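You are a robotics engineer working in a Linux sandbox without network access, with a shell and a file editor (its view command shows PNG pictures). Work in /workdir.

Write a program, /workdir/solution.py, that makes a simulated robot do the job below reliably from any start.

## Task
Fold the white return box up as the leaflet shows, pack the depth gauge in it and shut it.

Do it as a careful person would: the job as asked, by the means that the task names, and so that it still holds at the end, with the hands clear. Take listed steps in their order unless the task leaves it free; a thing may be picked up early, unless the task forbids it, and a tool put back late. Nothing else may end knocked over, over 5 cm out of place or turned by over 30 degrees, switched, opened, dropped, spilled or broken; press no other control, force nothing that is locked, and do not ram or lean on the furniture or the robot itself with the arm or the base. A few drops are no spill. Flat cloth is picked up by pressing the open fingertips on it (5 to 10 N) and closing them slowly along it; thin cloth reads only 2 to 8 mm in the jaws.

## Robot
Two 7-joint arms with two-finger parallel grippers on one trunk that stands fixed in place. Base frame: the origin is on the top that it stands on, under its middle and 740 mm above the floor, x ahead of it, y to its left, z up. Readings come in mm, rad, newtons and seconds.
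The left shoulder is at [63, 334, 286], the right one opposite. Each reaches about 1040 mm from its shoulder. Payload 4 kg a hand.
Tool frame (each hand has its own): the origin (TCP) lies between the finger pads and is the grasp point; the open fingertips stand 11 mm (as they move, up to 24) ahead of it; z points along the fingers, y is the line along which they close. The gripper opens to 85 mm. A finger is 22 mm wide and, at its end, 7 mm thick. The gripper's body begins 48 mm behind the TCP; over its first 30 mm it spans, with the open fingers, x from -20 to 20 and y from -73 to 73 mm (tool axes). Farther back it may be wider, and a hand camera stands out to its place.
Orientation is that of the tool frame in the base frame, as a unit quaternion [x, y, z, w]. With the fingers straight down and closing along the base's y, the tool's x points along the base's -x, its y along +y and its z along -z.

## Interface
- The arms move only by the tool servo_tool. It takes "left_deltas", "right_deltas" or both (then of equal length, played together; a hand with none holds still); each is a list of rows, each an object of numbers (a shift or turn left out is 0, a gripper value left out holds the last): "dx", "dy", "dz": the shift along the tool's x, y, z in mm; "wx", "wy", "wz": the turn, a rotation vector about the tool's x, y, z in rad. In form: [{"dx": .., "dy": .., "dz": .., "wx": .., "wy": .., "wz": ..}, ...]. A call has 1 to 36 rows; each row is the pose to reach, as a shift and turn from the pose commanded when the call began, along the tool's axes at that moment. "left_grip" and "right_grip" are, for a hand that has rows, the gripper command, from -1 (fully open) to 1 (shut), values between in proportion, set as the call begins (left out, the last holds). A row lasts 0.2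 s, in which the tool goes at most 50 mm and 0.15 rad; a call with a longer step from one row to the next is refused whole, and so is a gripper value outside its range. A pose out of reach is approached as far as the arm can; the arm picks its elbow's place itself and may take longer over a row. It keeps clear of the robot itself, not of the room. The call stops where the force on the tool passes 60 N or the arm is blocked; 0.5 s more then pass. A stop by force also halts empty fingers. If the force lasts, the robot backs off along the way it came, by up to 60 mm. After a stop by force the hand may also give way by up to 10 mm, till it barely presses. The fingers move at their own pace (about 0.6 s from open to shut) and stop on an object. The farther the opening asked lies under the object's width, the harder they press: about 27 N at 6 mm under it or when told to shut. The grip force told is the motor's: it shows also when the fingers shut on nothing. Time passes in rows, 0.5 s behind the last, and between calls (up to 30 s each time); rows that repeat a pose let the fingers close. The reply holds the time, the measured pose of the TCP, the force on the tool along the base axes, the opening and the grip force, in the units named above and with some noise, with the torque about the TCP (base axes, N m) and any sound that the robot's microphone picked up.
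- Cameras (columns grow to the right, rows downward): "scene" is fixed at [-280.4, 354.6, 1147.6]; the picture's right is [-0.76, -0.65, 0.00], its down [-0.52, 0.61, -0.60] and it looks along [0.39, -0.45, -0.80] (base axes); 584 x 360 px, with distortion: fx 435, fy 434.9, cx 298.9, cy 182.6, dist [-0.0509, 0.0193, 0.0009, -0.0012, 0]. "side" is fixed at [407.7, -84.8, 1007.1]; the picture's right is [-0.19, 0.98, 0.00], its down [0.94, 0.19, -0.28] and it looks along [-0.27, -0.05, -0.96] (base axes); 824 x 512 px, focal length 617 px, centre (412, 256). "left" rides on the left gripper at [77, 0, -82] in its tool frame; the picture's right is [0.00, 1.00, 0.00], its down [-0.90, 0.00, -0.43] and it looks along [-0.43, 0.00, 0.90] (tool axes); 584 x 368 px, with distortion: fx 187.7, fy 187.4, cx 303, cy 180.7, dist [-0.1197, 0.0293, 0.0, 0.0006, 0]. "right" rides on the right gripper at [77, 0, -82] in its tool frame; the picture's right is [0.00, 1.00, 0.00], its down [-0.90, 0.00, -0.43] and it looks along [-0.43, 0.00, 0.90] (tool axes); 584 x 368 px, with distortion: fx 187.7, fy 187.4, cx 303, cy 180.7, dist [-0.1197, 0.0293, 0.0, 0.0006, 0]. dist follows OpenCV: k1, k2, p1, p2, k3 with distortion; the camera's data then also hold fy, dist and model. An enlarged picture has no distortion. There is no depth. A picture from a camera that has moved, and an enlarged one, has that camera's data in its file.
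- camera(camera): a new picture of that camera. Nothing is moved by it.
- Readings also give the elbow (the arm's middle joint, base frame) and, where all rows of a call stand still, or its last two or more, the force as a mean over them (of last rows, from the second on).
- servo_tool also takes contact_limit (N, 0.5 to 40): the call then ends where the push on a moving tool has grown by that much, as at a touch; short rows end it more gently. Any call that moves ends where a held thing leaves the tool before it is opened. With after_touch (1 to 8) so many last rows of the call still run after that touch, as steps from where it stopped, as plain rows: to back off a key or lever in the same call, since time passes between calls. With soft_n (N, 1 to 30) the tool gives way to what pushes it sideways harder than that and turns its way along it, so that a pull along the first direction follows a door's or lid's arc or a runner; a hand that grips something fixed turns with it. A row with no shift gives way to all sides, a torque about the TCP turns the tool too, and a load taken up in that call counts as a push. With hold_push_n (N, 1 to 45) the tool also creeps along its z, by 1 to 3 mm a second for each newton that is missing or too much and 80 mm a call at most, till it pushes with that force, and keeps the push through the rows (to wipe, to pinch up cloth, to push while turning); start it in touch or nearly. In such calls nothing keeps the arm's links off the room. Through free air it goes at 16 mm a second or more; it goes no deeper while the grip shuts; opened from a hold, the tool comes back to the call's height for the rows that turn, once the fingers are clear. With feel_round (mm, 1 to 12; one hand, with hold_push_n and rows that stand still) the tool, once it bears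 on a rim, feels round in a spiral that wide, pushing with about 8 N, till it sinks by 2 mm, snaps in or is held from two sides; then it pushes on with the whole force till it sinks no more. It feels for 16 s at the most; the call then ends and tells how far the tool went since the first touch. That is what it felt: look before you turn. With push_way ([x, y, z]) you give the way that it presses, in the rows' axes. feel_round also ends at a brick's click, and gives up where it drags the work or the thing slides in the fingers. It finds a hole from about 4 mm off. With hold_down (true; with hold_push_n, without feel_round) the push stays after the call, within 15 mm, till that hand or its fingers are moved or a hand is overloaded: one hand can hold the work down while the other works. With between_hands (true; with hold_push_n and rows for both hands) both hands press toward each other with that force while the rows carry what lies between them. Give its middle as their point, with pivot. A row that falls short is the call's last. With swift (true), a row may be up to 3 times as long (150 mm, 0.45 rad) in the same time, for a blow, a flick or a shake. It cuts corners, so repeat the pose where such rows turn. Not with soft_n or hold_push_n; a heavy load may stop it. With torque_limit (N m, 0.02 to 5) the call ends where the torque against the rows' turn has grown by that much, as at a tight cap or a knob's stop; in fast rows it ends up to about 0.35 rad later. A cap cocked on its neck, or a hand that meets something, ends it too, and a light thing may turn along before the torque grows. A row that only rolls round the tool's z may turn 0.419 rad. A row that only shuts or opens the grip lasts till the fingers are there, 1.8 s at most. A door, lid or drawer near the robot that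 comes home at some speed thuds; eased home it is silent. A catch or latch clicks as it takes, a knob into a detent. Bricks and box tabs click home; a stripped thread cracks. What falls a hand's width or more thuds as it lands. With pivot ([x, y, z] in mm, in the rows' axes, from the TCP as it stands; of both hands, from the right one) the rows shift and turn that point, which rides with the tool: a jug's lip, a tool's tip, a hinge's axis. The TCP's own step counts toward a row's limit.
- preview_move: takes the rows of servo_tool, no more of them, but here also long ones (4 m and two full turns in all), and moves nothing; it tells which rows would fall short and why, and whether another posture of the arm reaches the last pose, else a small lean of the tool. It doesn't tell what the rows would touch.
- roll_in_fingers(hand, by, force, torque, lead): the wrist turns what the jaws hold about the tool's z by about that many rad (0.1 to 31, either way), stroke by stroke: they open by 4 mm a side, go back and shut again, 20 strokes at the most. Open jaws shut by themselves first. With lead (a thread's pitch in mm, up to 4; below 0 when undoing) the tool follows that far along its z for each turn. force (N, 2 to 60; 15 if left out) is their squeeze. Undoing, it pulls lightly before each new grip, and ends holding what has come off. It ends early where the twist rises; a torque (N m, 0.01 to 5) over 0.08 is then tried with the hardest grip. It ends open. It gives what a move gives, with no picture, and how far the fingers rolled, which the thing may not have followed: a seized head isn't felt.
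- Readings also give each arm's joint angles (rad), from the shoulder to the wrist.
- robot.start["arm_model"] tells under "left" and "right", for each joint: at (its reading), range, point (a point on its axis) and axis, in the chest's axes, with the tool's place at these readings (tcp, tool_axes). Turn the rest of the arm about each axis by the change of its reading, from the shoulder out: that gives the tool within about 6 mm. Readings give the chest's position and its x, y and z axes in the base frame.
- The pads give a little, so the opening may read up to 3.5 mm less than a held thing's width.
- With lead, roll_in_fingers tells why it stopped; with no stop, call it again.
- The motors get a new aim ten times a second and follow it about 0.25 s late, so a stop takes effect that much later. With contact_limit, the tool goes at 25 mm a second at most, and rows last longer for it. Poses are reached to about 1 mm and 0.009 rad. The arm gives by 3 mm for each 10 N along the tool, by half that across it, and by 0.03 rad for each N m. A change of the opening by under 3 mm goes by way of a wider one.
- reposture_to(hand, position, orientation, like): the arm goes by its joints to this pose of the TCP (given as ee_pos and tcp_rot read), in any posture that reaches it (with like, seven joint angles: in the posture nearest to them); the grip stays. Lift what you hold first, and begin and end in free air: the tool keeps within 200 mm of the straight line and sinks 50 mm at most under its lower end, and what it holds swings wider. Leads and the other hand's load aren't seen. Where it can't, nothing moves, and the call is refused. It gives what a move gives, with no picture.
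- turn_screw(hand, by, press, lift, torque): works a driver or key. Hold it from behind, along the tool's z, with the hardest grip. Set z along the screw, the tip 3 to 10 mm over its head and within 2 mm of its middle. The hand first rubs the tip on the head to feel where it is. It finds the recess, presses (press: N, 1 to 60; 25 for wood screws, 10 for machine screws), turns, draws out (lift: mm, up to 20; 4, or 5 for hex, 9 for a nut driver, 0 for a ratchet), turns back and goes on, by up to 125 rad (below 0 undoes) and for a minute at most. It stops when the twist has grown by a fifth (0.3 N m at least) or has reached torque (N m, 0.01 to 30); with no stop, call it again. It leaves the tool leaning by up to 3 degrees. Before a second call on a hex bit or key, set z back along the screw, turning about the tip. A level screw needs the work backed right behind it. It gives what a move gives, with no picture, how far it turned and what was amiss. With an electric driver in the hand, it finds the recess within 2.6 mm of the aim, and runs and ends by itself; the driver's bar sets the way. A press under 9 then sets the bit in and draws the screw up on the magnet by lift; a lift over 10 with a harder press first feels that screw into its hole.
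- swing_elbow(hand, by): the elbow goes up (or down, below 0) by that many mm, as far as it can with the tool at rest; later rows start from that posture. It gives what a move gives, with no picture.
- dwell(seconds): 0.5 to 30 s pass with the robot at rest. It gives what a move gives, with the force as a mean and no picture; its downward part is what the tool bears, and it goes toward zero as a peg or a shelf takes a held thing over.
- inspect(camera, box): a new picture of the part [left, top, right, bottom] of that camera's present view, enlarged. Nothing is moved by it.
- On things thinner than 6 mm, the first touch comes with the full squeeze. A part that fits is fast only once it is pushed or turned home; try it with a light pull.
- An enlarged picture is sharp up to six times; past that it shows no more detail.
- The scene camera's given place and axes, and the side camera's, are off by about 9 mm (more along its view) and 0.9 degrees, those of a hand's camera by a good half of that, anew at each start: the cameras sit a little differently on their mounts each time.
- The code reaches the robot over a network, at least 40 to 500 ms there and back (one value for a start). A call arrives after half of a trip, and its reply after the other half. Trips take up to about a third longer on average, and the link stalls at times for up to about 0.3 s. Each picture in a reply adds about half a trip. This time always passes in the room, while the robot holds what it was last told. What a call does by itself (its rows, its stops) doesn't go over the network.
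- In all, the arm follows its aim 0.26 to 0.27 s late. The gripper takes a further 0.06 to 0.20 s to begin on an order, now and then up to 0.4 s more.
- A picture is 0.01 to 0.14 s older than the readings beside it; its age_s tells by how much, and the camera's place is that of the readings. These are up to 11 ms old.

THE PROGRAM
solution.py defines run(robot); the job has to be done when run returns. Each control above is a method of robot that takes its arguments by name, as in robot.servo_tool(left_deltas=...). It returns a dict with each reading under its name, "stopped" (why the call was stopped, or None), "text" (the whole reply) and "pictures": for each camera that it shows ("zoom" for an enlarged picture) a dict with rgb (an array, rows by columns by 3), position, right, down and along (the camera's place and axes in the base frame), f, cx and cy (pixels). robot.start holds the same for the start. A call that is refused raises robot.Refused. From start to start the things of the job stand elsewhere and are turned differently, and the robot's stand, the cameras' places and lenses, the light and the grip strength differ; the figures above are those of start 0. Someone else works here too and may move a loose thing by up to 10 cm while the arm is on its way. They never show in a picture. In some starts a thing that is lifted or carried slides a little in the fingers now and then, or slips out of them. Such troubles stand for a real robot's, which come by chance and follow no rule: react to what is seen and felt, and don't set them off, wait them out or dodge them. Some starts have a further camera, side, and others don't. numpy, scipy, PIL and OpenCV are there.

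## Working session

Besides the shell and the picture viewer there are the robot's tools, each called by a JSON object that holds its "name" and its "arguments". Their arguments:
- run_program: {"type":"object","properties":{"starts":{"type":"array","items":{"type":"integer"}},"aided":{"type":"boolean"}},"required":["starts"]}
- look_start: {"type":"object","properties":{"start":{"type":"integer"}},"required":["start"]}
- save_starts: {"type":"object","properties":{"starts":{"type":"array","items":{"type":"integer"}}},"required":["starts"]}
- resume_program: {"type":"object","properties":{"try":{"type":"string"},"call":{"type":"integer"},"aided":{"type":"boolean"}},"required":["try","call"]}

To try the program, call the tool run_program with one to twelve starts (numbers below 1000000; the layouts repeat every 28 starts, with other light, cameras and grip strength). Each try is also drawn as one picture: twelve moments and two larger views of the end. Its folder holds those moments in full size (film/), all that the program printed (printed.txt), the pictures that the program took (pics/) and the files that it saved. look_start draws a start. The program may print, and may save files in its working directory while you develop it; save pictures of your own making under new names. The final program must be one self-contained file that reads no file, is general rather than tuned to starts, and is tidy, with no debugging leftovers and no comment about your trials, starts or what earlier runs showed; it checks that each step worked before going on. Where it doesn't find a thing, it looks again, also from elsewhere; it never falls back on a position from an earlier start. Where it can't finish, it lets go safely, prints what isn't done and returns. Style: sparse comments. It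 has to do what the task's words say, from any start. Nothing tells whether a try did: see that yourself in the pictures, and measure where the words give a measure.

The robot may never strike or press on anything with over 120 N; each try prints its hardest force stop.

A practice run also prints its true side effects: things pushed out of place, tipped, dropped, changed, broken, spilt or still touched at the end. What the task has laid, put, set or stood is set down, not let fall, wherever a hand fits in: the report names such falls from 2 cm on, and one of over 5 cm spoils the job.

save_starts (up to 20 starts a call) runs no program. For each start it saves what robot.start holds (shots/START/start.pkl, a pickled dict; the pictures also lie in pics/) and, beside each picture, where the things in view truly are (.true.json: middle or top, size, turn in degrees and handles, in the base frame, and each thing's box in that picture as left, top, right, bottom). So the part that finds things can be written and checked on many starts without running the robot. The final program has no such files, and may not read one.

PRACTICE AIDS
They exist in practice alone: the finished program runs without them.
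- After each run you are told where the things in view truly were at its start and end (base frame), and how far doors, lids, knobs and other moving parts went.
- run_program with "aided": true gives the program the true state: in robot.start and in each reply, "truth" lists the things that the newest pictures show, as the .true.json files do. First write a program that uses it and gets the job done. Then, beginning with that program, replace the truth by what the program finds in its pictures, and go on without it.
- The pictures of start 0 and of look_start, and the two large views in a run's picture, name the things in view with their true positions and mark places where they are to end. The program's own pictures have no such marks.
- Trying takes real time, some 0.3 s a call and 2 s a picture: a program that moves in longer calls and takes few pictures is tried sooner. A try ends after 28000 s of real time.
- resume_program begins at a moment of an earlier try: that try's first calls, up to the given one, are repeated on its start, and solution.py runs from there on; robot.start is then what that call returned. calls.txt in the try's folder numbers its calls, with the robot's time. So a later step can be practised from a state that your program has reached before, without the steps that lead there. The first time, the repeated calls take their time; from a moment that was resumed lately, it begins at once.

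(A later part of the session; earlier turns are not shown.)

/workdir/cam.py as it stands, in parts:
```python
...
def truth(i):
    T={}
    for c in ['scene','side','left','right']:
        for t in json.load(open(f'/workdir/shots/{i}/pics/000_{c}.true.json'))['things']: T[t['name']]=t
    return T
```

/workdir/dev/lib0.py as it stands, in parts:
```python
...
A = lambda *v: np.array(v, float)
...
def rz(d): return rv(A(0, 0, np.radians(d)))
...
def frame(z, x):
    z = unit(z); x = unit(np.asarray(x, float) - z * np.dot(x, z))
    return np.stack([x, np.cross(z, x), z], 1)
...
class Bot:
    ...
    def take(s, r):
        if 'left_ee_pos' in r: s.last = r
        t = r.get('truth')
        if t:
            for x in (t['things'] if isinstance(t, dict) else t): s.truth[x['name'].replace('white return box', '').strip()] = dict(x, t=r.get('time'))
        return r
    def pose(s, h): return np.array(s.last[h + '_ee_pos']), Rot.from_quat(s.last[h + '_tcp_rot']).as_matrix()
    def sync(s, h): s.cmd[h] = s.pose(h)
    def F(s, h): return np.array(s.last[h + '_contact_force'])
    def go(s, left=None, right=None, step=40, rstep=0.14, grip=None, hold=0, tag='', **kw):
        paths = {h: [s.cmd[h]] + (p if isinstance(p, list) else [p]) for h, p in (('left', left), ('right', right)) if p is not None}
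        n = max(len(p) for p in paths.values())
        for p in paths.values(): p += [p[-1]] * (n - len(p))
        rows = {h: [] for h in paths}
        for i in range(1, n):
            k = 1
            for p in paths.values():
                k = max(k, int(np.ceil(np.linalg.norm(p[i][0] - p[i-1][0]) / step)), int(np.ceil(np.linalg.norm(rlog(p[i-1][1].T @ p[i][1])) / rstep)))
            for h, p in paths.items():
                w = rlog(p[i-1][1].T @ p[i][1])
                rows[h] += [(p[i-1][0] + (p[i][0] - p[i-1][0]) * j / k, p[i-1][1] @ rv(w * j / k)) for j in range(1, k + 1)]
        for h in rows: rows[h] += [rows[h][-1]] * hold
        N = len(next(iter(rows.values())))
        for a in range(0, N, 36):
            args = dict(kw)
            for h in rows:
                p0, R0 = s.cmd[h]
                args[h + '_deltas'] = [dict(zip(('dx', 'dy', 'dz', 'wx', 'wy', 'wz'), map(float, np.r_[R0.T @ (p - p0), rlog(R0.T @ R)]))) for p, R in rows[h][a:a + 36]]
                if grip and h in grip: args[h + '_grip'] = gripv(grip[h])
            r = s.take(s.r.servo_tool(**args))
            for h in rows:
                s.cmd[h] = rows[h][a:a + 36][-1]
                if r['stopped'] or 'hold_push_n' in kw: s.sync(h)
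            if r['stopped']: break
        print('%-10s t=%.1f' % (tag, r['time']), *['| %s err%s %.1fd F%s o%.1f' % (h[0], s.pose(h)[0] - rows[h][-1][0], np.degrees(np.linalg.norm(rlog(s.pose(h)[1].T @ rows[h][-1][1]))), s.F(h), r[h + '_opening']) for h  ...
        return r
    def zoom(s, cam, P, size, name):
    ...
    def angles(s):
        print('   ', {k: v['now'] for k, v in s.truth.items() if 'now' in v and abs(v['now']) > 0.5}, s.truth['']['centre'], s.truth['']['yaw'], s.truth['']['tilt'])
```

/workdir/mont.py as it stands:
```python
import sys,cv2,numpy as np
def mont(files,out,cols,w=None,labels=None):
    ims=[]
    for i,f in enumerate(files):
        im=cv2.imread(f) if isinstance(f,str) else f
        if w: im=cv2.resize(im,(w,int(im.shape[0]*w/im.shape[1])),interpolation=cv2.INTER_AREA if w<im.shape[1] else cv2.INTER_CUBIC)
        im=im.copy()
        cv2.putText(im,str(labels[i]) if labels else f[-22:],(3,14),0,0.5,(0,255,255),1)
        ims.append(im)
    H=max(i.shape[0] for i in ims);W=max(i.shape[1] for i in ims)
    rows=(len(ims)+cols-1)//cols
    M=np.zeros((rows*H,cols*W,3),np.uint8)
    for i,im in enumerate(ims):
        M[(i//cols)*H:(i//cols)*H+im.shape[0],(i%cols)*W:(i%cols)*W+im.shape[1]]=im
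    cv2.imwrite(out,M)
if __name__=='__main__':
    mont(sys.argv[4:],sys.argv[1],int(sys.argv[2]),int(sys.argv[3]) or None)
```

{"name": "run_program", "arguments": {"starts": [8], "aided": true}}

```text
start 8: the program ran to its end; ended at 17 s after 8 calls; force stops 0; side effects: none; picture: runs/004_start8/film.png
truly, at the start (base frame, mm): white return box middle [192.0, 88.0, 2.0], turned -13.0 degrees; depth gauge middle [314.0, -98.0, 10.0], turned -61.0 degrees; white return box inside top [193.0, 90.0, 3.0], turned -13.0 degrees; leaflet middle [519.0, 96.0, 133.0], turned -94.0 degrees; white return box right front ear middle [273.0, -14.0, 2.0], turned to -0.0 degrees (shut 90.0, open 0.0); white return box right side middle [291.0, 66.0, 2.0], turned to 0.0 degrees (shut 90.0, open 0.0); white return box right back ear middle [308.0, 145.0, 2.0], turned to 0.0 degrees (shut 90.0, open 0.0); white return box inner wall middle [165.0, -35.0, 2.0], turned to 0.0 degrees (shut 90.0, open 0.0); white return box wall top middle [169.0, -13.0, 2.0], turned to -0.0 degrees (shut 90.0, open 0.0); white return box front wall middle [174.0, 9.0, 2.0], turned to -0.0 degrees (shut 90.0, open 0.0); white return box right lid wing middle [317.0, 224.0, 2.0], turned to 0.0 degrees (shut 90.0, open 0.0); white return box lid flap middle [243.0, 312.0, 2.0], turned to 0.0 degrees (shut 90.0, open 0.0); white return box lid middle [227.0, 242.0, 2.0], turned to -0.0 degrees (shut 90.0, open 0.0); white return box back wall middle [210.0, 168.0, 2.0], turned to -0.0 degrees (shut 90.0, open 0.0)
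truly, at the end (base frame, mm): white return box middle [192.0, 88.0, 2.0], turned -13.0 degrees; depth gauge middle [314.0, -98.0, 10.0], turned -61.0 degrees; white return box inside top [193.0, 90.0, 3.0], turned -13.0 degrees; white return box right side middle [291.0, 66.0, 2.0], turned to 0.0 degrees (shut 90.0, open 0.0); white return box right front ear middle [273.0, -14.0, 2.0], turned to -0.0 degrees (shut 90.0, open 0.0); white return box right back ear middle [308.0, 145.0, 2.0], turned to 0.0 degrees (shut 90.0, open 0.0); white return box back wall middle [210.0, 168.0, 2.0], turned to -0.0 degrees (shut 90.0, open 0.0); white return box front wall middle [174.0, 9.0, 2.0], turned to -0.0 degrees (shut 90.0, open 0.0); white return box wall top middle [169.0, -13.0, 2.0], turned to -0.0 degrees (shut 90.0, open 0.0); white return box left back ear middle [112.0, 189.0, 2.0], turned to 0.0 degrees (shut 90.0, open 0.0); white return box left side middle [94.0, 111.0, 2.0], turned to 0.0 degrees (shut 90.0, open 0.0); white return box inner wall middle [165.0, -35.0, 2.0], turned to 0.0 degrees (shut 90.0, open 0.0); white return box lid middle [227.0, 242.0, 2.0], turned to -0.0 degrees (shut 90.0, open 0.0); white return box left lid wing middle [139.0, 264.0, 2.0], turned to 0.0 degrees (shut 90.0, open 0.0); white return box right lid wing middle [317.0, 224.0, 2.0], turned to 0.0 degrees (shut 90.0, open 0.0); white return box left front ear middle [76.0, 30.0, 2.0], turned to -0.0 degrees (shut 90.0, open 0.0)
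truly, parts that move: white return box right front ear turns from 90 (shut) to 0 (open) degrees: -0 at the start, -0 to -0 on the way, -0 at the end; white return box right side turns from 90 (shut) to 0 (open) degrees: 0 at the start, 0 to 0 on the way, 0 at the end; white return box right back ear turns from 90 (shut) to 0 (open) degrees: 0 at the start, 0 to 0 on the way, 0 at the end; white return box inner wall turns from 90 (shut) to 0 (open) degrees: 0 at the start, 0 to 0 on the way, 0 at the end; white return box wall top turns from 90 (shut) to 0 (open) degrees: -0 at the start, -0 to -0 on the way, -0 at the end; white return box front wall turns from 90 (shut) to 0 (open) degrees: -0 at the start, -0 to -0 on the way, -0 at the end; white return box right lid wing turns from 90 (shut) to 0 (open) degrees: 0 at the start, 0 to 0 on the way, 0 at the end; white return box lid flap turns from 90 (shut) to 0 (open) degrees: 0 at the start, 0 to 0 on the way, 0 at the end
t joints allow a turn about the tool's z of", 'chest position', 'chest axes', 'truth', 'pictures']) dict_keys([])
L over     t=7.7 | l err[-0.5 11.4 80. ] 0.3d F[0.6 0.5 1.1] o0.0  
[-0.499, 0.747, -1.634, 2.527, 1.005, 0.625, 3.058]
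L touch    t=9.0 | l err[  1.7  10.7 111.5] 1.3d F[-0.6 -1.4  0.7] o0.0  
time: 9.0
left_ee_pos: [200.4, 127.9, 121.5]
left_tcp_rot: [0.766, 0.621, -0.134, 0.098]
left_contact_force: [-0.6, -1.4, 0.7]
left_moment: [0.0, -0.01, -0.04]
left_opening: 0.0
left_finger_force: 33.5
left_joint angles: [-0.471, 0.723, -1.548, 2.531, 1.018, 0.564, 3.067]
left_elbow: [297.6, 465.1, 603.1]
left hand out of reach, approached as far as the arm can: row 3 (row 3: joint 4, 7 at its end (1 is at the shoulder); short by 6.0 mm and 0.017 rad)
right_ee_pos: [446.7, -108.7, 232.6]
right_tcp_rot: [0.0, 1.0, 0.0, 0.0]
right_contact_force: [-0.4, -0.5, -0.3]
right_moment: [-0.03, 0.01, -0.01]
right_opening: 0.0
right_finger_force: 33.8
right_joint angles: [0.162, 0.445, -0.52, 1.6, 0.236, 1.157, 2.407]
right_elbow: [237.8, -307.4, 665.1]
left joints allow a turn about the tool's z of: [0.524, -6.283]
chest position: [0.1, -0.1, 285.7]
chest axes: [[1.0, 0.0, 0.0], [0.0, 1.0, 0.0], [0.0, 0.0, 1.0]]
R over     t=12.8 | r err[ 1.8  0.6 -1.9] 0.3d F[ 0.1  0.2 -0.4] o0.0  
R touch    t=16.1 | r err[ 0.7 -1.4 13.9] 0.4d F[ 0.4 -0.1 -0.3] o0.0 stopped in row 13 (right hand): the force on the tool changed by as much as was asked; the commanded pose now lies on the row's line, as far along as the tool got 
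time: 16.1
left_ee_pos: [200.5, 128.0, 121.5]
left_tcp_rot: [0.766, 0.621, -0.134, 0.098]
left_contact_force: [0.0, 0.1, -0.6]
left_moment: [0.0, -0.01, 0.03]
left_opening: 0.0
left_finger_force: 33.0
left_joint angles: [-0.473, 0.723, -1.548, 2.531, 1.018, 0.564, 3.067]
left_elbow: [297.6, 465.1, 603.1]
right_ee_pos: [317.5, 27.0, 23.9]
right_tcp_rot: [-0.62, 0.784, -0.001, 0.001]
right_contact_force: [0.4, -0.1, -0.3]
right_moment: [-0.02, -0.02, -0.01]
right_opening: 0.0
right_finger_force: 33.5
right_joint angles: [0.396, 0.948, -0.89, 1.857, 0.993, 0.859, 2.676]
right_elbow: [371.3, -208.4, 536.9]
right joints allow a turn about the tool's z of: [6.283, -0.524]
chest position: [0.1, -0.1, 285.7]
chest axes: [[1.0, 0.0, 0.0], [0.0, 1.0, 0.0], [0.0, 0.0, 1.0]]
stopped in row 13 (right hand): the force on the tool changed by as much as was asked; the commanded pose now lies on the row's line, as far along as the tool got
    {} [192.0, 88.0, 2.0] -13.0 0
```

```bash
cd /workdir/runs/004_start8; head -30 printed.txt | cut -c1-600; python3 ../../mont.py ../../v/a.png 2 824 z0*.png film/11*.png
```

```text
           t=2.3 | l err[ 0.  -0.2  0. ] 0.0d F[ 0.3  0.4 -0.6] o0.0 | r err[ 0.   0.  -0.1] 0.0d F[ 0.3 -0.3 -0.7] o0.0  
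time: 2.3
left_ee_pos: [477.0, 327.7, 328.1]
left_tcp_rot: [-0.001, 1.0, 0.0, 0.001]
left_contact_force: [0.3, 0.4, -0.6]
left_mean force: [0.19, -0.06, -0.01]
left_moment: [0.02, -0.01, -0.03]
left_opening: 0.0
left_finger_force: 33.8
left_joint angles: [-0.789, 0.581, -1.365, 1.464, 0.567, 1.546, 2.59]
left_elbow: [213.5, 496.9, 640.4]
right_ee_pos: [446.7, -108.7, 232.6]
right_tcp_rot: [0.0, 1.0, 0.0, 0.0]
right_contact_force: [0.3, -0.3, -0.7]
right_mean force: [0.12, -0.03, -0.12]
right_moment: [0.01, -0.04, -0.01]
right_opening: 0.0
right_finger_force: 33.6
right_joint angles: [0.162, 0.445, -0.52, 1.6, 0.236, 1.157, 2.407]
right_elbow: [237.8, -307.4, 665.1]
left joints allow a turn about the tool's z of: [0.873, -6.283]
right joints allow a turn about the tool's z of: [6.283, -1.396]
chest position: [0.1, -0.1, 285.7]
chest axes: [[1.0, 0.0, 0.0], [0.0, 1.0, 0.0], [0.0, 0.0, 1.0]]
dict_keys(['stopped', 'text', 'time', 'left_ee_pos', 'left_tcp_rot', 'left_contact_force', 'left_mean force', 'left_moment', 'left_opening', 'left_finger_force', 'left_joint angles', 'left_elbow', 'right_ee_pos', 'right_tcp_rot', 'right_contact_force', 'right_mean force', 'right_moment', 'right_opening', 'right_finger_force', 'right_joint angles', 'right_elbow', "left joints allow a turn about the tool's z of", "right joints allow a turn about the tool's z of", 'chest position', 'chest axes', 'truth', 'pictures']) dict_keys([])
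L over     t=7.7 | l err[-0.5 11.4 80. ] 0.3d F[0.6 0.5 1.1] o0.0  
[-0.499, 0.747, -1.634, 2.527, 1.005, 0.625, 3.058]
L touch    t=9.0 | l err[  1.7  10.7 111.5] 1.3d F[-0.6 -1.4  0.7] o0.0  
time: 9.0
left_ee_pos: [200.4, 127.9, 121.5]
```

View /workdir/v/a.png

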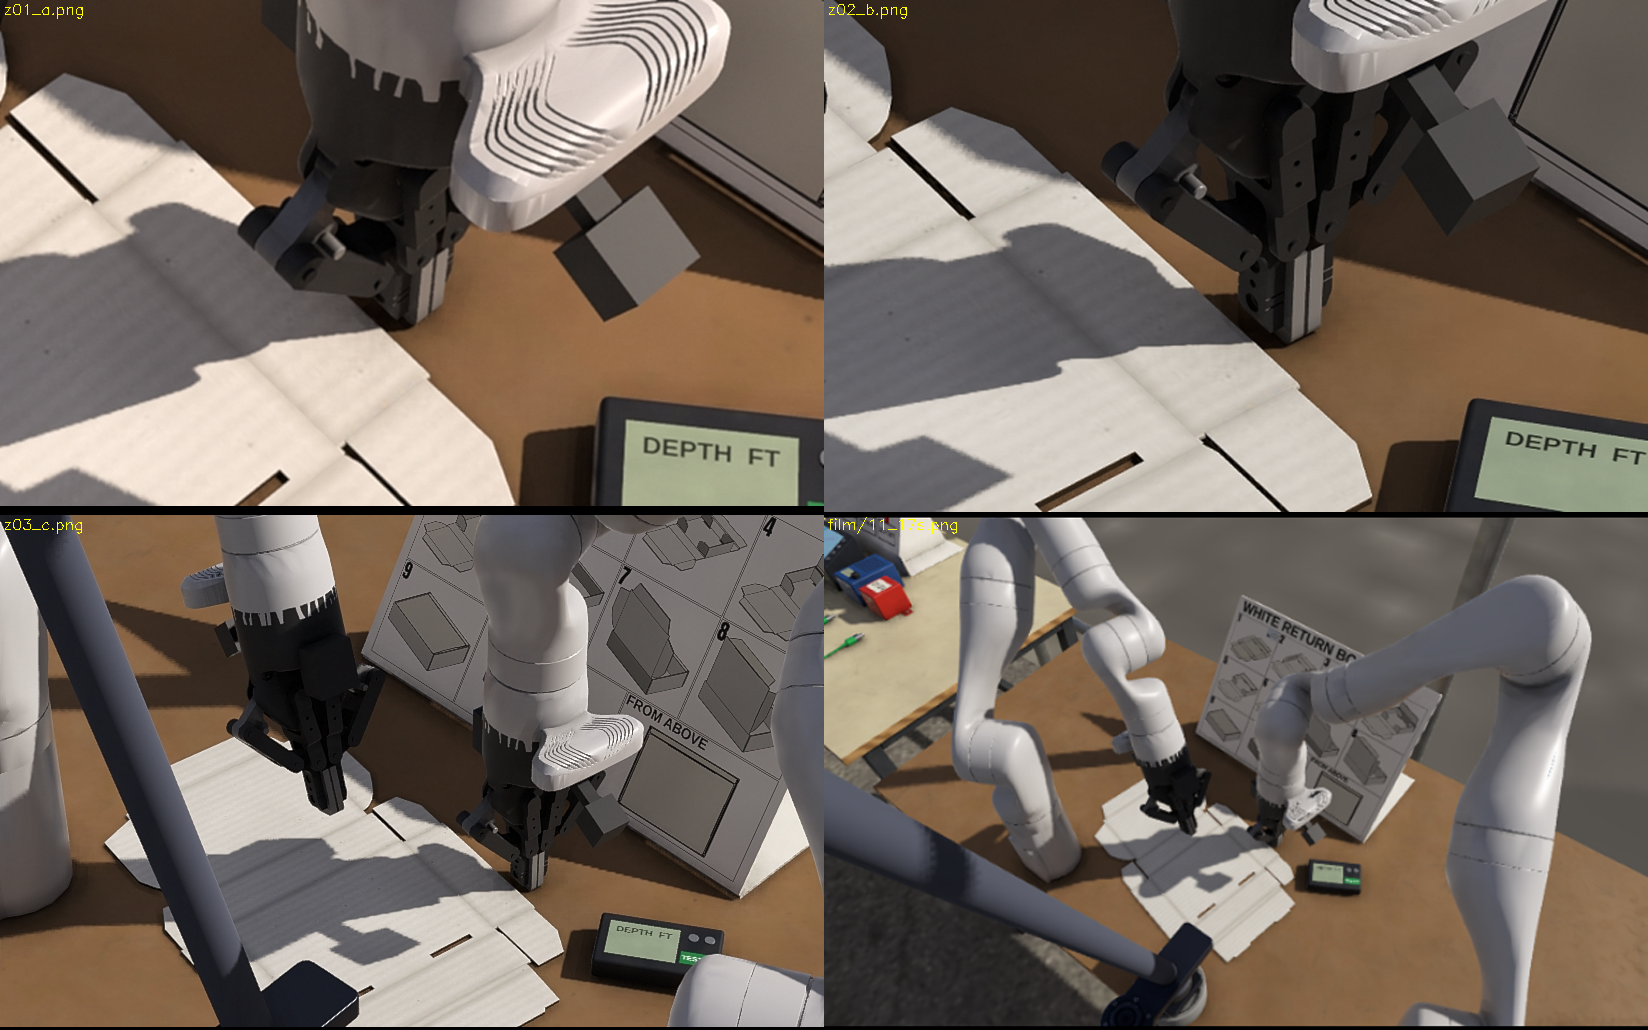

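```bash
cd /workdir; cat >> dev/lib0.py <<'E'
    def box(s):
        T = s.truth['']; C = A(*T['centre'][:2], 0); B = rz(T['yaw'])
        return (lambda *p: C + B @ A(*p)), B
    def look(s, cam='scene'):
        s.take(s.r.camera(camera=cam)); s.angles()
def tip(P, R, off=(0, 0, 24)): return np.asarray(P, float) - R @ A(*off), R
E
cat > dev/e2.py <<'E'
def run(robot):
    b = Bot(robot)
    W, B = b.box()
    R = frame(A(0, 0, -1), B @ A(-1, 0, 0))
    b.go(left=[(A(330, 150, 200), R), (W(0, 0, 60), R), (W(0, 0, 25), R)], right=(A(400, -350, 250), b.cmd['right'][1]), grip={'left': 70, 'right': 0}, tag='over')
    b.go(left=(W(0, 0, 10), R), contact_limit=5, step=3, tag='touch'); print(b.pose('left')[0])
    b.go(left=b.cmd['left'], hold=3, hold_push_n=8, tag='press'); print(b.pose('left')[0])
    z = b.cmd['left'][0][2]
    R2 = frame(A(0, 0, -1), rz(90) @ A(-1, 0, 0))
    b.go(left=(A(300, 0, z), R2), step=10, hold=1, hold_push_n=8, tag='drag')
    b.go(left=(A(300, 0, 60), R2), tag='up')
    b.look()
    C = A(300, 0, 0); B = rz(90); W = lambda *p: C + B @ A(*p)
    RL = frame(B @ A(-0.42, 0, -1), B @ A(1, 0, 0))
    RL0 = frame(B @ A(0, 0, -1), B @ A(0, 1, 0))
    b.go(left=[(W(50, 0, 100), RL0), tip(W(55, 0, 20), RL)], grip={'left': 0}, tag='L over')
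    print(b.last['text'])
    b.go(left=tip(W(55, 0, -5), RL), contact_limit=5, step=3, tag='touch'); print(b.pose('left')[0])
    b.go(left=b.cmd['left'], hold=5, hold_push_n=25, hold_down=True, tag='press'); print(b.pose('left')[0])
    RR = frame(A(0, 0, -1), B @ A(-1, 0, 0))
    b.go(right=[tip(W(-138, 0, 150), RR), tip(W(-138, 0, 12), RR)], tag='R over')
    print(b.last['text'])
    b.go(right=tip(W(-138, 0, -5), RR), contact_limit=3, step=2, tag='R touch'); print(b.pose('right')[0])
    z = b.pose('right')[0][2] - 24 + 0.6
    b.go(right=tip(W(-138, 0, z), RR), hold=1, tag='R z'); print(b.pose('right')[0])
    b.go(right=tip(W(-125, 0, z), RR), contact_limit=5, step=1, tag='R edge'); print(b.pose('right')[0])
    b.zoom('scene', W(-110, 0, 20), 250, 'a')
    p0 = b.cmd['right'][0]
    for dz, dx in ((0, 1), (3, 1.2), (6, 1.6), (10, 2.5), (15, 4.5)):
        b.go(right=(p0 + B @ A(dx, 0, dz), RR), step=2, hold=2, tag='lift'); print(b.last['right_mean force'])
    b.zoom('scene', W(-110, 0, 20), 250, 'b')
    b.angles()
E
cat dev/lib0.py dev/e2.py > solution.py
```

```text
(no output)
```

{"name": "run_program", "arguments": {"starts": [27], "aided": true}}

```text
start 27: the program ran to its end; ended at 38 s after 20 calls; force stops 0; side effects: return box right side is still touched; picture: runs/005_start27/film.png
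truly, at the start (base frame, mm): white return box middle [241.0, -110.0, 2.0], turned 81.0 degrees; depth gauge middle [244.0, 254.0, 10.0], turned 22.0 degrees; white return box inside top [240.0, -110.0, 3.0], turned 81.0 degrees; white return box inner wall middle [366.0, -131.0, 2.0], turned to -0.0 degrees (shut 90.0, open 0.0); white return box wall top middle [344.0, -127.0, 2.0], turned to -0.0 degrees (shut 90.0, open 0.0); white return box left front ear middle [306.0, -223.0, 2.0], turned to -0.0 degrees (shut 90.0, open 0.0); white return box front wall middle [321.0, -123.0, 2.0], turned to -0.0 degrees (shut 90.0, open 0.0); white return box right front ear middle [339.0, -24.0, 2.0], turned to -0.0 degrees (shut 90.0, open 0.0); white return box left side middle [225.0, -210.0, 2.0], turned to 0.0 degrees (shut 90.0, open 0.0); white return box right side middle [257.0, -10.0, 2.0], turned to 0.0 degrees (shut 90.0, open 0.0)
truly, at the end (base frame, mm): white return box middle [283.0, -21.0, 2.0], turned 86.0 degrees; depth gauge middle [244.0, 254.0, 10.0], turned 22.0 degrees; white return box inside top [281.0, -20.0, 3.0], turned 86.0 degrees; white return box right side middle [290.0, 80.0, 2.0], turned to 0.1 degrees (shut 90.0, open 0.0); white return box left side middle [276.0, -121.0, 2.0], turned to -0.1 degrees (shut 90.0, open 0.0); white return box left front ear middle [358.0, -127.0, 2.0], turned to 0.1 degrees (shut 90.0, open 0.0); white return box right front ear middle [372.0, 75.0, 2.0], turned to 0.1 degrees (shut 90.0, open 0.0); white return box right back ear middle [209.0, 85.0, 2.0], turned to 0.3 degrees (shut 90.0, open 0.0); white return box left back ear middle [196.0, -116.0, 2.0], turned to 0.2 degrees (shut 90.0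, open 0.0); white return box front wall middle [364.0, -26.0, 2.0], turned to 0.0 degrees (shut 90.0, open 0.0); white return box back wall middle [202.0, -15.0, 2.0], turned to 0.1 degrees (shut 90.0, open 0.0); white return box wall top middle [387.0, -27.0, 2.0], turned to -0.0 degrees (shut 90.0, open 0.0); white return box inner wall middle [409.0, -29.0, 2.0], turned to -0.0 degrees (shut 90.0, open 0.0); white return box right lid wing middle [129.0, 81.0, 2.0], turned to 0.0 degrees (shut 90.0, open 0.0); white return box left lid wing middle [118.0, -101.0, 2.0], turned to 0.1 degrees (shut 90.0, open 0.0); white return box lid middle [126.0, -10.0, 2.0], turned to -0.0 degrees (shut 90.0, open 0.0)
truly, parts that move: white return box inner wall turns from 90 (shut) to 0 (open) degrees: -0 at the start, -0 to -0 on the way, -0 at the end; white return box wall top turns from 90 (shut) to 0 (open) degrees: -0 at the start, -0 to -0 on the way, -0 at the end; white return box left front ear turns from 90 (shut) to 0 (open) degrees: -0 at the start, -0 to 0.1 on the way, 0.1 at the end; white return box front wall turns from 90 (shut) to 0 (open) degrees: -0 at the start, -0 to 0.1 on the way, 0 at the end; white return box right front ear turns from 90 (shut) to 0 (open) degrees: -0 at the start, -0 to 0.1 on the way, 0.1 at the end; white return box left side turns from 90 (shut) to 0 (open) degrees: 0 at the start, -0.1 to 0.3 on the way, -0.1 at the end; white return box right side turns from 90 (shut) to 0 (open) degrees: 0 at the start, 0 to 0.2 on the way, 0.1 at the end; white return box back wall turns from 90 (shut) to 0 (open) degrees: -0 at the start, -0 to 0.1 on the way, 0.1 at the end
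 [0.0, 0.02, 0.02]
right_opening: 0.0
right_finger_force: 21.8
right_joint angles: [-0.915, 0.298, -1.073, 1.873, 0.29, 1.14, 2.878]
right_elbow: [125.4, -430.6, 689.7]
left joints allow a turn about the tool's z of: [1.92, -5.585]
chest position: [0.1, 0.1, 285.7]
chest axes: [[1.0, 0.0, 0.0], [0.0, 1.0, 0.0], [0.0, 0.0, 1.0]]
touch      t=19.1 | l err[-0.9  2.3 12.2] 0.6d F[-0.6 -0.4  1.3] o0.2 stopped in row 6 (left hand): the force on the tool changed by as much as was asked; the commanded pose now lies on the row's line, as far along as the tool got 
[299.1  66.6  29.3]
press      t=20.9 | l err[ 0.2 -0.6 -0.8] 0.4d F[-1.6  8.3 22.7] o0.2  
[299.3  66.   28.5]
R over     t=24.7 | r err[ 0.3  2.2 -0.2] 0.3d F[0.  0.3 0.5] o0.0  
time: 24.7
left_ee_pos: [299.3, 65.5, 28.5]
left_tcp_rot: [0.692, 0.696, -0.133, 0.138]
left_contact_force: [-0.4, 8.0, 23.0]
left_still pressing with: 25
left_moment: [0.23, 0.03, -0.03]
left_opening: 0.2
left_finger_force: 16.8
left_joint angles: [-0.148, 0.969, -1.051, 2.386, 1.817, 0.487, 2.384]
left_elbow: [401.7, 387.4, 530.9]
right_ee_pos: [300.3, -135.8, 35.8]
right_tcp_rot: [-0.706, 0.708, 0.001, -0.002]
right_contact_force: [0.0, 0.3, 0.5]
right_moment: [-0.01, 0.0, -0.05]
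right_opening: 0.0
right_finger_force: 21.8
right_joint angles: [-0.134, 1.124, -1.358, 2.272, 1.337, 1.133, 2.676]
right_elbow: [434.1, -390.8, 473.0]
right joints allow a turn about the tool's z of: [6.283, -0.349]
chest position: [0.0, 0.1, 285.7]
chest axes: [[1.0, 0.0, 0.0002], [0.0, 1.0, 0.0001], [-0.0002, -0.0001, 1.0]]
R touch    t=26.6 | r err[-0.2  1.5  7.9] 0.2d F[-0.5  0.   0.9] o0.0 stopped in row 7 (right hand): the force on the tool changed by as much as was asked; the commanded pose now lies on the row's line, as far along as the tool got 
[ 299.8 -136.5   26.9]
R z        t=27.6 | r err[ 0.2 -0.6 -0.6] 0.4d F[-0.2  0.1  0.4] o0.0  
[ 300.2 -138.6   26.9]
R edge     t=30.8 | r err[-0.7 -0.5  0.1] 0.4d F[ 1.1  0.1 -0.1] o0.0  
[ 299.3 -125.5   27.6]
lift       t=32.0 | r err[-0.9 -0.6  0. ] 0.4d F[-0.3 -0.2  0.6] o0.0  
[0.32, -0.26, 0.08]
lift       t=33.4 | r err[-0.3 -0.6  0.8] 0.4d F[-0.5 -0.1  0.7] o0.0  
[-0.11, 0.21, 0.34]
lift       t=34.8 | r err[-0.7  0.   0.1] 0.4d F[ 0.5  0.  -0.3] o0.0  
[-0.13, 0.13, -0.2]
lift       t=36.4 | r err[ 0.  -0.9  0.6] 0.4d F[0.9 0.4 0.6] o0.0  
[-0.17, -0.22, -0.13]
lift       t=38.0 | r err[-0.3 -1.3  1.4] 0.4d F[-0.4  0.1 -1.2] o0.0  
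[-0.27, -0.25, 0.01]
    {} [283.0, -21.0, 2.0] 86.0 0
```

```bash
cd /workdir/runs/005_start27; head -12 printed.txt | cut -c1-300; python3 ../../mont.py ../../v/a.png 3 600 film/0[2345]*.png z02*.png film/11*.png
```

```text
over       t=4.8 | l err[-1.6 -0.4 -0.3] 0.2d F[-0.7 -0.2  0.3] o70.3 | r err[-0.2  1.1  0.2] 0.2d F[-0.9  0.  -0.4] o0.0  
touch      t=6.2 | l err[ 0.2 -0.6  9.1] 0.0d F[0.5 0.2 1.3] o70.3 stopped in row 4 (left hand): the force on the tool changed by as much as was asked; the commanded pose now lies on the row's line, as far along as the tool got 
[ 241.2 -110.6   19.1]
press      t=7.6 | l err[-0.2  0.  -0.5] 0.2d F[0.6 2.7 8. ] o71.4  
[ 241.  -110.6   18.6]
drag       t=11.0 | l err[-1.2 -2.1  0.2] 0.4d F[-0.4 -2.   6. ] o71.4  
up         t=11.9 | l err[ 0.   2.2 -3. ] 0.6d F[0.5 0.4 0.3] o70.8  
    {} [283.0, -19.0, 2.0] 86.0 0
L over     t=17.4 | l err[ 0.3  2.8 -2.8] 0.4d F[ 0.2 -0.3  0.7] o0.2  
time: 17.4
left_ee_pos: [300.3, 67.1, 39.3]
left_tcp_rot: [0.692, 0.695, -0.137, 0.138]
```

View /workdir/v/a.png

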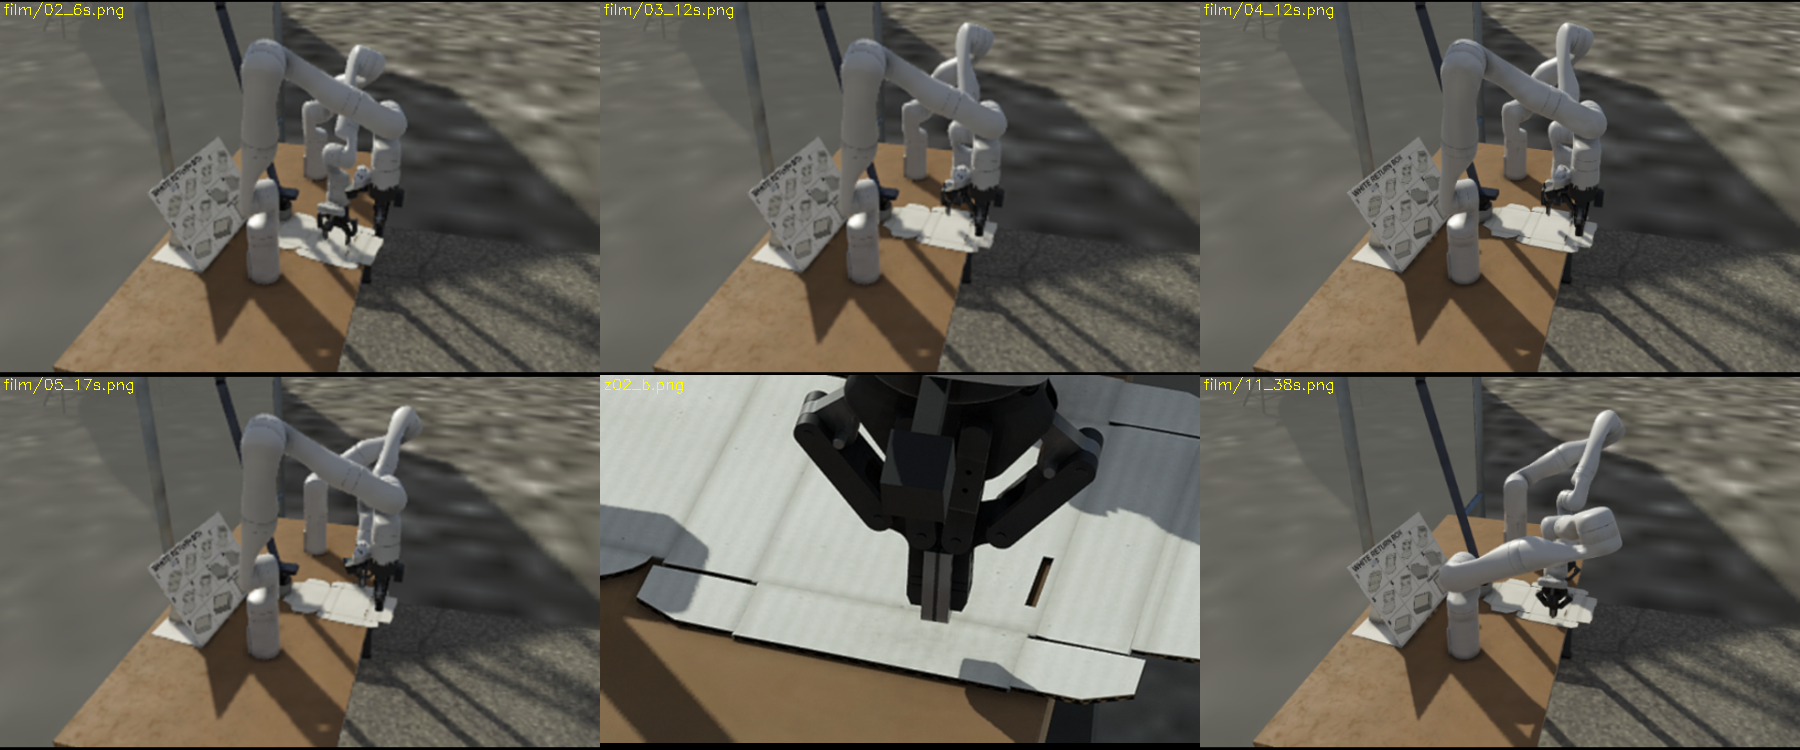

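```bash
cd /workdir; cat > dev/e2.py <<'E'
def run(robot):
    b = Bot(robot)
    W, B = b.box()
    R = frame(A(0, 0, -1), B @ A(-1, 0, 0))
    b.go(left=[(A(330, 150, 200), R), (W(0, 0, 60), R), (W(0, 0, 25), R)], right=(A(400, -350, 250), b.cmd['right'][1]), grip={'left': 70, 'right': 0}, tag='over')
    b.go(left=(W(0, 0, 10), R), contact_limit=5, step=3, tag='touch')
    b.go(left=b.cmd['left'], hold=5, hold_push_n=15, tag='press')
    z = b.cmd['left'][0][2]
    R2 = frame(A(0, 0, -1), rz(90) @ A(-1, 0, 0))
    b.go(left=(A(300, 0, z), R2), step=6, hold=1, hold_push_n=15, tag='drag')
    b.go(left=(A(300, 0, 60), R2), tag='up')
    b.look()
    W, B = b.box()
    RL = frame(B @ A(-0.42, 0, -1), B @ A(1, 0, 0))
    RL0 = frame(B @ A(0, 0, -1), B @ A(0, 1, 0))
    b.go(left=[(W(50, 0, 100), RL0), tip(W(55, 0, 20), RL)], grip={'left': 0}, tag='L over')
    b.go(left=tip(W(55, 0, -5), RL), contact_limit=5, step=3, tag='touch')
    b.go(left=b.cmd['left'], hold=5, hold_push_n=25, hold_down=True, tag='press')
    RR = frame(A(0, 0, -1), B @ A(-1, 0, 0))
    b.go(right=[tip(W(-138, 0, 150), RR), tip(W(-138, 0, 12), RR)], tag='R over')
    b.go(right=tip(W(-138, 0, -5), RR), contact_limit=3, step=2, tag='R touch'); print(b.pose('right')[0])
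    z = b.pose('right')[0][2] - 24 + 0.6
    b.go(right=tip(W(-138, 0, z), RR), hold=1, tag='R z'); print(b.pose('right')[0])
    b.go(right=tip(W(-125, 0, z), RR), contact_limit=5, step=1, tag='R edge'); print(b.pose('right')[0])
    p0 = b.cmd['right'][0]
    for dz, dx in ((0, 1), (3, 1.2), (6, 1.6), (10, 2.5), (15, 4.5)):
        b.go(right=(p0 + B @ A(dx, 0, dz), RR), step=2, hold=2, tag='lift'); print(b.last['right_mean force'])
    b.zoom('scene', W(-110, 0, 20), 250, 'b')
    b.angles()
E
cat dev/lib0.py dev/e2.py > solution.py
```

```text
(no output)
```

{"name": "run_program", "arguments": {"starts": [27], "aided": true}}

```text
start 27: the program ran to its end; ended at 41 s after 19 calls; force stops 0; side effects: return box is still touched; picture: runs/006_start27/film.png
truly, at the start (base frame, mm): white return box middle [241.0, -110.0, 2.0], turned 81.0 degrees; depth gauge middle [244.0, 254.0, 10.0], turned 22.0 degrees; white return box inside top [240.0, -110.0, 3.0], turned 81.0 degrees; white return box inner wall middle [366.0, -131.0, 2.0], turned to -0.0 degrees (shut 90.0, open 0.0); white return box wall top middle [344.0, -127.0, 2.0], turned to -0.0 degrees (shut 90.0, open 0.0); white return box left front ear middle [306.0, -223.0, 2.0], turned to -0.0 degrees (shut 90.0, open 0.0); white return box front wall middle [321.0, -123.0, 2.0], turned to -0.0 degrees (shut 90.0, open 0.0); white return box right front ear middle [339.0, -24.0, 2.0], turned to -0.0 degrees (shut 90.0, open 0.0); white return box left side middle [225.0, -210.0, 2.0], turned to 0.0 degrees (shut 90.0, open 0.0); white return box right side middle [257.0, -10.0, 2.0], turned to 0.0 degrees (shut 90.0, open 0.0)
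truly, at the end (base frame, mm): white return box middle [294.0, -20.0, 2.0], turned 88.0 degrees; depth gauge middle [244.0, 254.0, 10.0], turned 22.0 degrees; white return box inside top [293.0, -19.0, 3.0], turned 88.0 degrees; white return box right side middle [297.0, 82.0, 2.0], turned to 0.7 degrees (shut 90.0, open 0.0); white return box left side middle [292.0, -121.0, 2.0], turned to 0.2 degrees (shut 90.0, open 0.0); white return box right back ear middle [217.0, 83.0, 2.0], turned to 0.9 degrees (shut 90.0, open 0.0); white return box left back ear middle [211.0, -118.0, 2.0], turned to 0.4 degrees (shut 90.0, open 0.0); white return box left front ear middle [374.0, -123.0, 2.0], turned to 0.4 degrees (shut 90.0, open 0.0); white return box right front ear middle [380.0, 79.0, 2.0], turned to 0.6 degrees (shut 90.0, open 0.0); white return box back wall middle [213.0, -17.0, 2.0], turned to 0.1 degrees (shut 90.0, open 0.0); white return box front wall middle [376.0, -22.0, 2.0], turned to 0.0 degrees (shut 90.0, open 0.0); white return box wall top middle [399.0, -22.0, 2.0], turned to -0.0 degrees (shut 90.0, open 0.0); white return box inner wall middle [421.0, -23.0, 2.0], turned to -0.0 degrees (shut 90.0, open 0.0); white return box right lid wing middle [137.0, 76.0, 2.0], turned to 0.2 degrees (shut 90.0, open 0.0); white return box left lid wing middle [132.0, -106.0, 2.0], turned to 0.1 degrees (shut 90.0, open 0.0); white return box lid middle [137.0, -15.0, 2.0], turned to -0.0 degrees (shut 90.0, open 0.0)
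truly, parts that move: white return box inner wall turns from 90 (shut) to 0 (open) degrees: -0 at the start, -0 to -0 on the way, -0 at the end; white return box wall top turns from 90 (shut) to 0 (open) degrees: -0 at the start, -0 to -0 on the way, -0 at the end; white return box left front ear turns from 90 (shut) to 0 (open) degrees: -0 at the start, -0 to 0.5 on the way, 0.4 at the end; white return box front wall turns from 90 (shut) to 0 (open) degrees: -0 at the start, -0 to -0 on the way, 0 at the end; white return box right front ear turns from 90 (shut) to 0 (open) degrees: -0 at the start, -0 to 0.6 on the way, 0.6 at the end; white return box left side turns from 90 (shut) to 0 (open) degrees: 0 at the start, 0 to 6.6 on the way, 0.2 at the end; white return box right side turns from 90 (shut) to 0 (open) degrees: 0 at the start, 0 to 0.7 on the way, 0.7 at the end; white return box back wall turns from 90 (shut) to 0 (open) degrees: -0 at the start, -0 to 0.1 on the way, 0.1 at the end
over       t=5.5 | l err[0.3 0.2 0.6] 0.3d F[-0.7 -0.2  0.3] o70.3 | r err[-0.5  1.1  0.1] 0.1d F[-0.9  0.  -0.4] o0.0  
touch      t=7.0 | l err[ 0.9 -0.5  9.1] 0.3d F[ 0.4 -0.1  1. ] o70.3 stopped in row 5 (left hand): the force on the tool changed by as much as was asked; the commanded pose now lies on the row's line, as far along as the tool got 
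press      t=8.8 | l err[ 0.4  0.  -1.4] 0.2d F[-1.1  4.9 15. ] o72.8  
drag       t=13.8 | l err[ -1.4  -3.4 -14.7] 0.5d F[-0.4 -4.1  9.9] o77.6  
up         t=14.8 | l err[ -1.1   1.7 -41.5] 0.3d F[1.2 1.1 1.1] o72.1 stopped in row 2 (left hand): the held thing left the tool; the commanded pose is now the measured one 
    {'right front ear': 0.6, 'right side': 0.7, 'right back ear': 0.9} [295.0, -17.0, 2.0] 89.0 0
L over     t=20.2 | l err[-1.2  1.  -0.1] 0.2d F[-0.2 -0.5  0.5] o0.1  
touch      t=22.1 | l err[-1.2  0.7 12. ] 0.1d F[-0.2  0.7  1.6] o0.1 stopped in row 7 (left hand): the force on the tool changed by as much as was asked; the commanded pose now lies on the row's line, as far along as the tool got 
press      t=23.9 | l err[ 0.1 -0.9 -0.4] 0.3d F[-1.1  8.1 23.3] o0.1  
R over     t=27.9 | r err[ 0.2  1.5 -0.3] 0.3d F[ 0.4  0.3 -0.5] o0.0  
R touch    t=30.0 | r err[0.2 1.2 5. ] 0.2d F[ 0.1 -0.5  0.2] o0.0 stopped in row 8 (right hand): the force on the tool changed by as much as was asked; the commanded pose now lies on the row's line, as far along as the tool got 
[ 292.8 -153.8   24. ]
R z        t=31.0 | r err[-0.9 -0.3 -0.6] 0.2d F[-0.1  0.9 -0.7] o0.0  
[ 291.7 -155.3   24. ]
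R edge     t=33.4 | r err[-0.9 -8.4 -0.6] 0.5d F[ 0.2 -1.5 -0.3] o0.0 stopped in row 9 (right hand): the force on the tool changed by as much as was asked; the commanded pose now lies on the row's line, as far along as the tool got 
[ 291.9 -150.4   24. ]
lift       t=34.5 | r err[-0.2 -1.3  0. ] 0.4d F[ 0.6 -2.7 -0.2] o0.0  
[0.73, -2.57, -0.06]
lift       t=35.9 | r err[-0.4 -1.6 -0.2] 0.3d F[-1.5 -4.4 -1. ] o0.0  
[-0.37, -4.32, -1.44]
lift       t=37.3 | r err[-0.5 -1.7 -0.6] 0.3d F[-0.1 -5.2 -1.5] o0.0  
[-0.12, -4.01, -1.42]
lift       t=38.9 | r err[-0.2 -0.3  0.3] 0.7d F[-0.3  0.1  0.9] o0.0  
[0.14, 0.24, -0.08]
lift       t=40.5 | r err[-0.5 -1.1  1.2] 0.7d F[ 0.  -0.2 -0.4] o0.0  
[0.0, -0.46, -0.19]
    {'right front ear': 0.6, 'right side': 0.7, 'right back ear': 0.9} [294.0, -20.0, 2.0] 88.0 0
```

```bash
cd /workdir; cat runs/006_start27/calls.txt | sed -n 10,14p; cat > dev/e3.py <<'E'
def run(robot):
    b = Bot(robot)
    C = A(294, -20, 0); B = rz(88.3); W = lambda *p: C + B @ A(*p)
    RR = frame(A(0, 0, -1), B @ A(-1, 0, 0))
    b.go(right=tip(W(-136, 0, 0.3), RR), hold=2, tag='R z'); print(b.pose('right')[0])
    b.go(right=tip(W(-125, 0, 0.3), RR), contact_limit=5, step=1, tag='R edge'); print(b.pose('right')[0])
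    p0 = b.cmd['right'][0] + B @ A(3, 0, 0)
    b.go(right=(p0, RR), hold=2, tag='pre'); print(b.last['right_mean force'])
    arc = lambda t: (p0 + B @ A(39 * (1 - np.cos(np.radians(t))), 0, 39 * np.sin(np.radians(t))), RR)
    for a in (10, 20, 30, 40):
        b.go(right=[arc(a - 6.6), arc(a - 3.3), arc(a)], hold=1, tag='lift%d' % a); print(b.last['right_mean force'])
        b.zoom('scene', W(-80, 0, 20), 300, 'b'); b.angles()
    p = b.cmd['right'][0]
    b.go(right=(p + B @ A(-25, 0, 0), RR), hold=1, tag='back')
    b.zoom('scene', W(-80, 0, 20), 300, 'b'); b.angles()
E
cat dev/lib0.py dev/e3.py > solution.py
```

```text
10 27.9 s servo_tool
11 30.0 s servo_tool
12 31.0 s servo_tool
13 33.4 s servo_tool
14 34.5 s servo_tool
```

{"name": "resume_program", "arguments": {"try": "006_start27", "call": 11, "aided": true}}

```text
start 27: the program crashed; ended at 37 s after 4 calls; force stops 0; side effects: return box is still touched; return box left side is still touched; picture: runs/007_start27/film.png
truly, at the start (base frame, mm): white return box middle [241.0, -110.0, 2.0], turned 81.0 degrees; depth gauge middle [244.0, 254.0, 10.0], turned 22.0 degrees; white return box inside top [240.0, -110.0, 3.0], turned 81.0 degrees; white return box inner wall middle [366.0, -131.0, 2.0], turned to -0.0 degrees (shut 90.0, open 0.0); white return box wall top middle [344.0, -127.0, 2.0], turned to -0.0 degrees (shut 90.0, open 0.0); white return box left front ear middle [306.0, -223.0, 2.0], turned to -0.0 degrees (shut 90.0, open 0.0); white return box front wall middle [321.0, -123.0, 2.0], turned to -0.0 degrees (shut 90.0, open 0.0); white return box right front ear middle [339.0, -24.0, 2.0], turned to -0.0 degrees (shut 90.0, open 0.0); white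 return box left side middle [225.0, -210.0, 2.0], turned to 0.0 degrees (shut 90.0, open 0.0); white return box right side middle [257.0, -10.0, 2.0], turned to 0.0 degrees (shut 90.0, open 0.0)
truly, at the end (base frame, mm): white return box middle [296.0, -19.0, 2.0], turned 89.0 degrees; depth gauge middle [244.0, 254.0, 10.0], turned 22.0 degrees; white return box inside top [295.0, -19.0, 3.0], turned 89.0 degrees; white return box left side middle [294.0, -120.0, 5.0], turned to 7.6 degrees (shut 90.0, open 0.0); white return box right side middle [298.0, 82.0, 2.0], turned to 0.6 degrees (shut 90.0, open 0.0); white return box left back ear middle [214.0, -118.0, 5.0], turned to 0.5 degrees (shut 90.0, open 0.0); white return box right back ear middle [218.0, 83.0, 2.0], turned to 1.3 degrees (shut 90.0, open 0.0); white return box right front ear middle [381.0, 80.0, 2.0], turned to 0.6 degrees (shut 90.0, open 0.0); white return box left front ear middle [377.0, -121.0, 5.0], turned to 0.3 degrees (shut 90.0, open 0.0); white return box back wall middle [215.0, -18.0, 2.0], turned to 0.1 degrees (shut 90.0, open 0.0); white return box front wall middle [378.0, -21.0, 2.0], turned to 0.0 degrees (shut 90.0, open 0.0); white return box wall top middle [400.0, -21.0, 2.0], turned to -0.0 degrees (shut 90.0, open 0.0); white return box inner wall middle [423.0, -21.0, 2.0], turned to -0.0 degrees (shut 90.0, open 0.0); white return box left lid wing middle [135.0, -107.0, 3.0], turned to 0.1 degrees (shut 90.0, open 0.0); white return box right lid wing middle [138.0, 75.0, 2.0], turned to 0.1 degrees (shut 90.0, open 0.0); white return box lid middle [139.0, -16.0, 2.0], turned to -0.0 degrees (shut 90.0, open 0.0)
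truly, parts that move: white return box inner wall turns from 90 (shut) to 0 (open) degrees: -0 at the start, -0 to -0 on the way, -0 at the end; white return box wall top turns from 90 (shut) to 0 (open) degrees: -0 at the start, -0 to -0 on the way, -0 at the end; white return box left front ear turns from 90 (shut) to 0 (open) degrees: -0 at the start, -0 to 0.4 on the way, 0.3 at the end; white return box front wall turns from 90 (shut) to 0 (open) degrees: -0 at the start, -0 to -0 on the way, 0 at the end; white return box right front ear turns from 90 (shut) to 0 (open) degrees: -0 at the start, -0 to 0.6 on the way, 0.6 at the end; white return box left side turns from 90 (shut) to 0 (open) degrees: 0 at the start, 0 to 7.6 on the way, 7.6 at the end; white return box right side turns from 90 (shut) to 0 (open) degrees: 0 at the start, 0 to 0.6 on the way, 0.6 at the end; white return box back wall turns from 90 (shut) to 0 (open) degrees: -0 at the start, -0 to 0.1 on the way, 0.1 at the end
R z        t=31.4 | r err[-0.4  0.  -0.3] 0.1d F[-0.5 -0.8  0.4] o0.0  
[ 289.6 -155.9   24. ]
R edge     t=34.0 | r err[-0.2 -5.3 -0.4] 0.5d F[-0.8 -1.2  0.1] o0.0 stopped in row 10 (right hand): the force on the tool changed by as much as was asked; the commanded pose now lies on the row's line, as far along as the tool got 
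[ 290.1 -150.2   23.9]
pre        t=35.2 | r err[-0.6 -3.2  0. ] 0.3d F[-1.  -6.   1.3] o0.0  
[-0.3, -6.03, 0.97]
lift10     t=36.5 | r err[-0.3 -3.3 -0.5] 0.4d F[ 0.7 -5.7 -1.1] o0.0  
Traceback (most recent call last):
  File "solution.py", line 83, in run
    b.go(right=[arc(a - 6.6), arc(a - 3.3), arc(a)], hold=1, tag='lift%d' % a); print(b.last['right_mean force'])
                                                                                      ~~~~~~^^^^^^^^^^^^^^^^^^^^
KeyError: 'right_mean force'
```

```bash
cd /workdir; python3 - <<'E'
import re
s=open('dev/lib0.py').read()
s=s.replace("def F(s, h): return np.array(s.last[h + '_contact_force'])","def F(s, h): return np.array(s.last.get(h + '_mean force', s.last[h + '_contact_force']))")
s=s.replace("r['stopped'] or '', r.get","(r['stopped'] or '')[:60], r.get")
open('dev/lib0.py','w').write(s)
E
cat > dev/e3.py <<'E'
def run(robot):
    b = Bot(robot)
    C = A(294, -20, 0); B = rz(88.3); W = lambda *p: C + B @ A(*p)
    RR = frame(A(0, 0, -1), B @ A(-1, 0, 0))
    b.go(right=tip(W(-136, 0, 0.3), RR), hold=2, tag='R z'); print(b.pose('right')[0])
    b.go(right=tip(W(-125, 0, 0.3), RR), contact_limit=5, step=1, tag='R edge'); print(b.pose('right')[0])
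    p0 = b.cmd['right'][0] + B @ A(5, 0, 0)
    b.go(right=(p0, RR), hold=2, tag='pre')
    arc = lambda t: (p0 + B @ A(39 * (1 - np.cos(np.radians(t))), 0, 39 * np.sin(np.radians(t))), RR)
    for a in (10, 20, 30, 40):
        b.go(right=[arc(a - 6.6), arc(a - 3.3), arc(a)], hold=2, tag='lift%d' % a)
        b.zoom('scene', W(-80, 0, 20), 300, 'b'); b.angles()
    p = b.cmd['right'][0]
    b.go(right=(p + B @ A(-25, 0, 0), RR), hold=1, tag='back')
    b.zoom('scene', W(-80, 0, 20), 300, 'b'); b.angles()
E
cat dev/lib0.py dev/e3.py > solution.py
```

```text
(no output)
```

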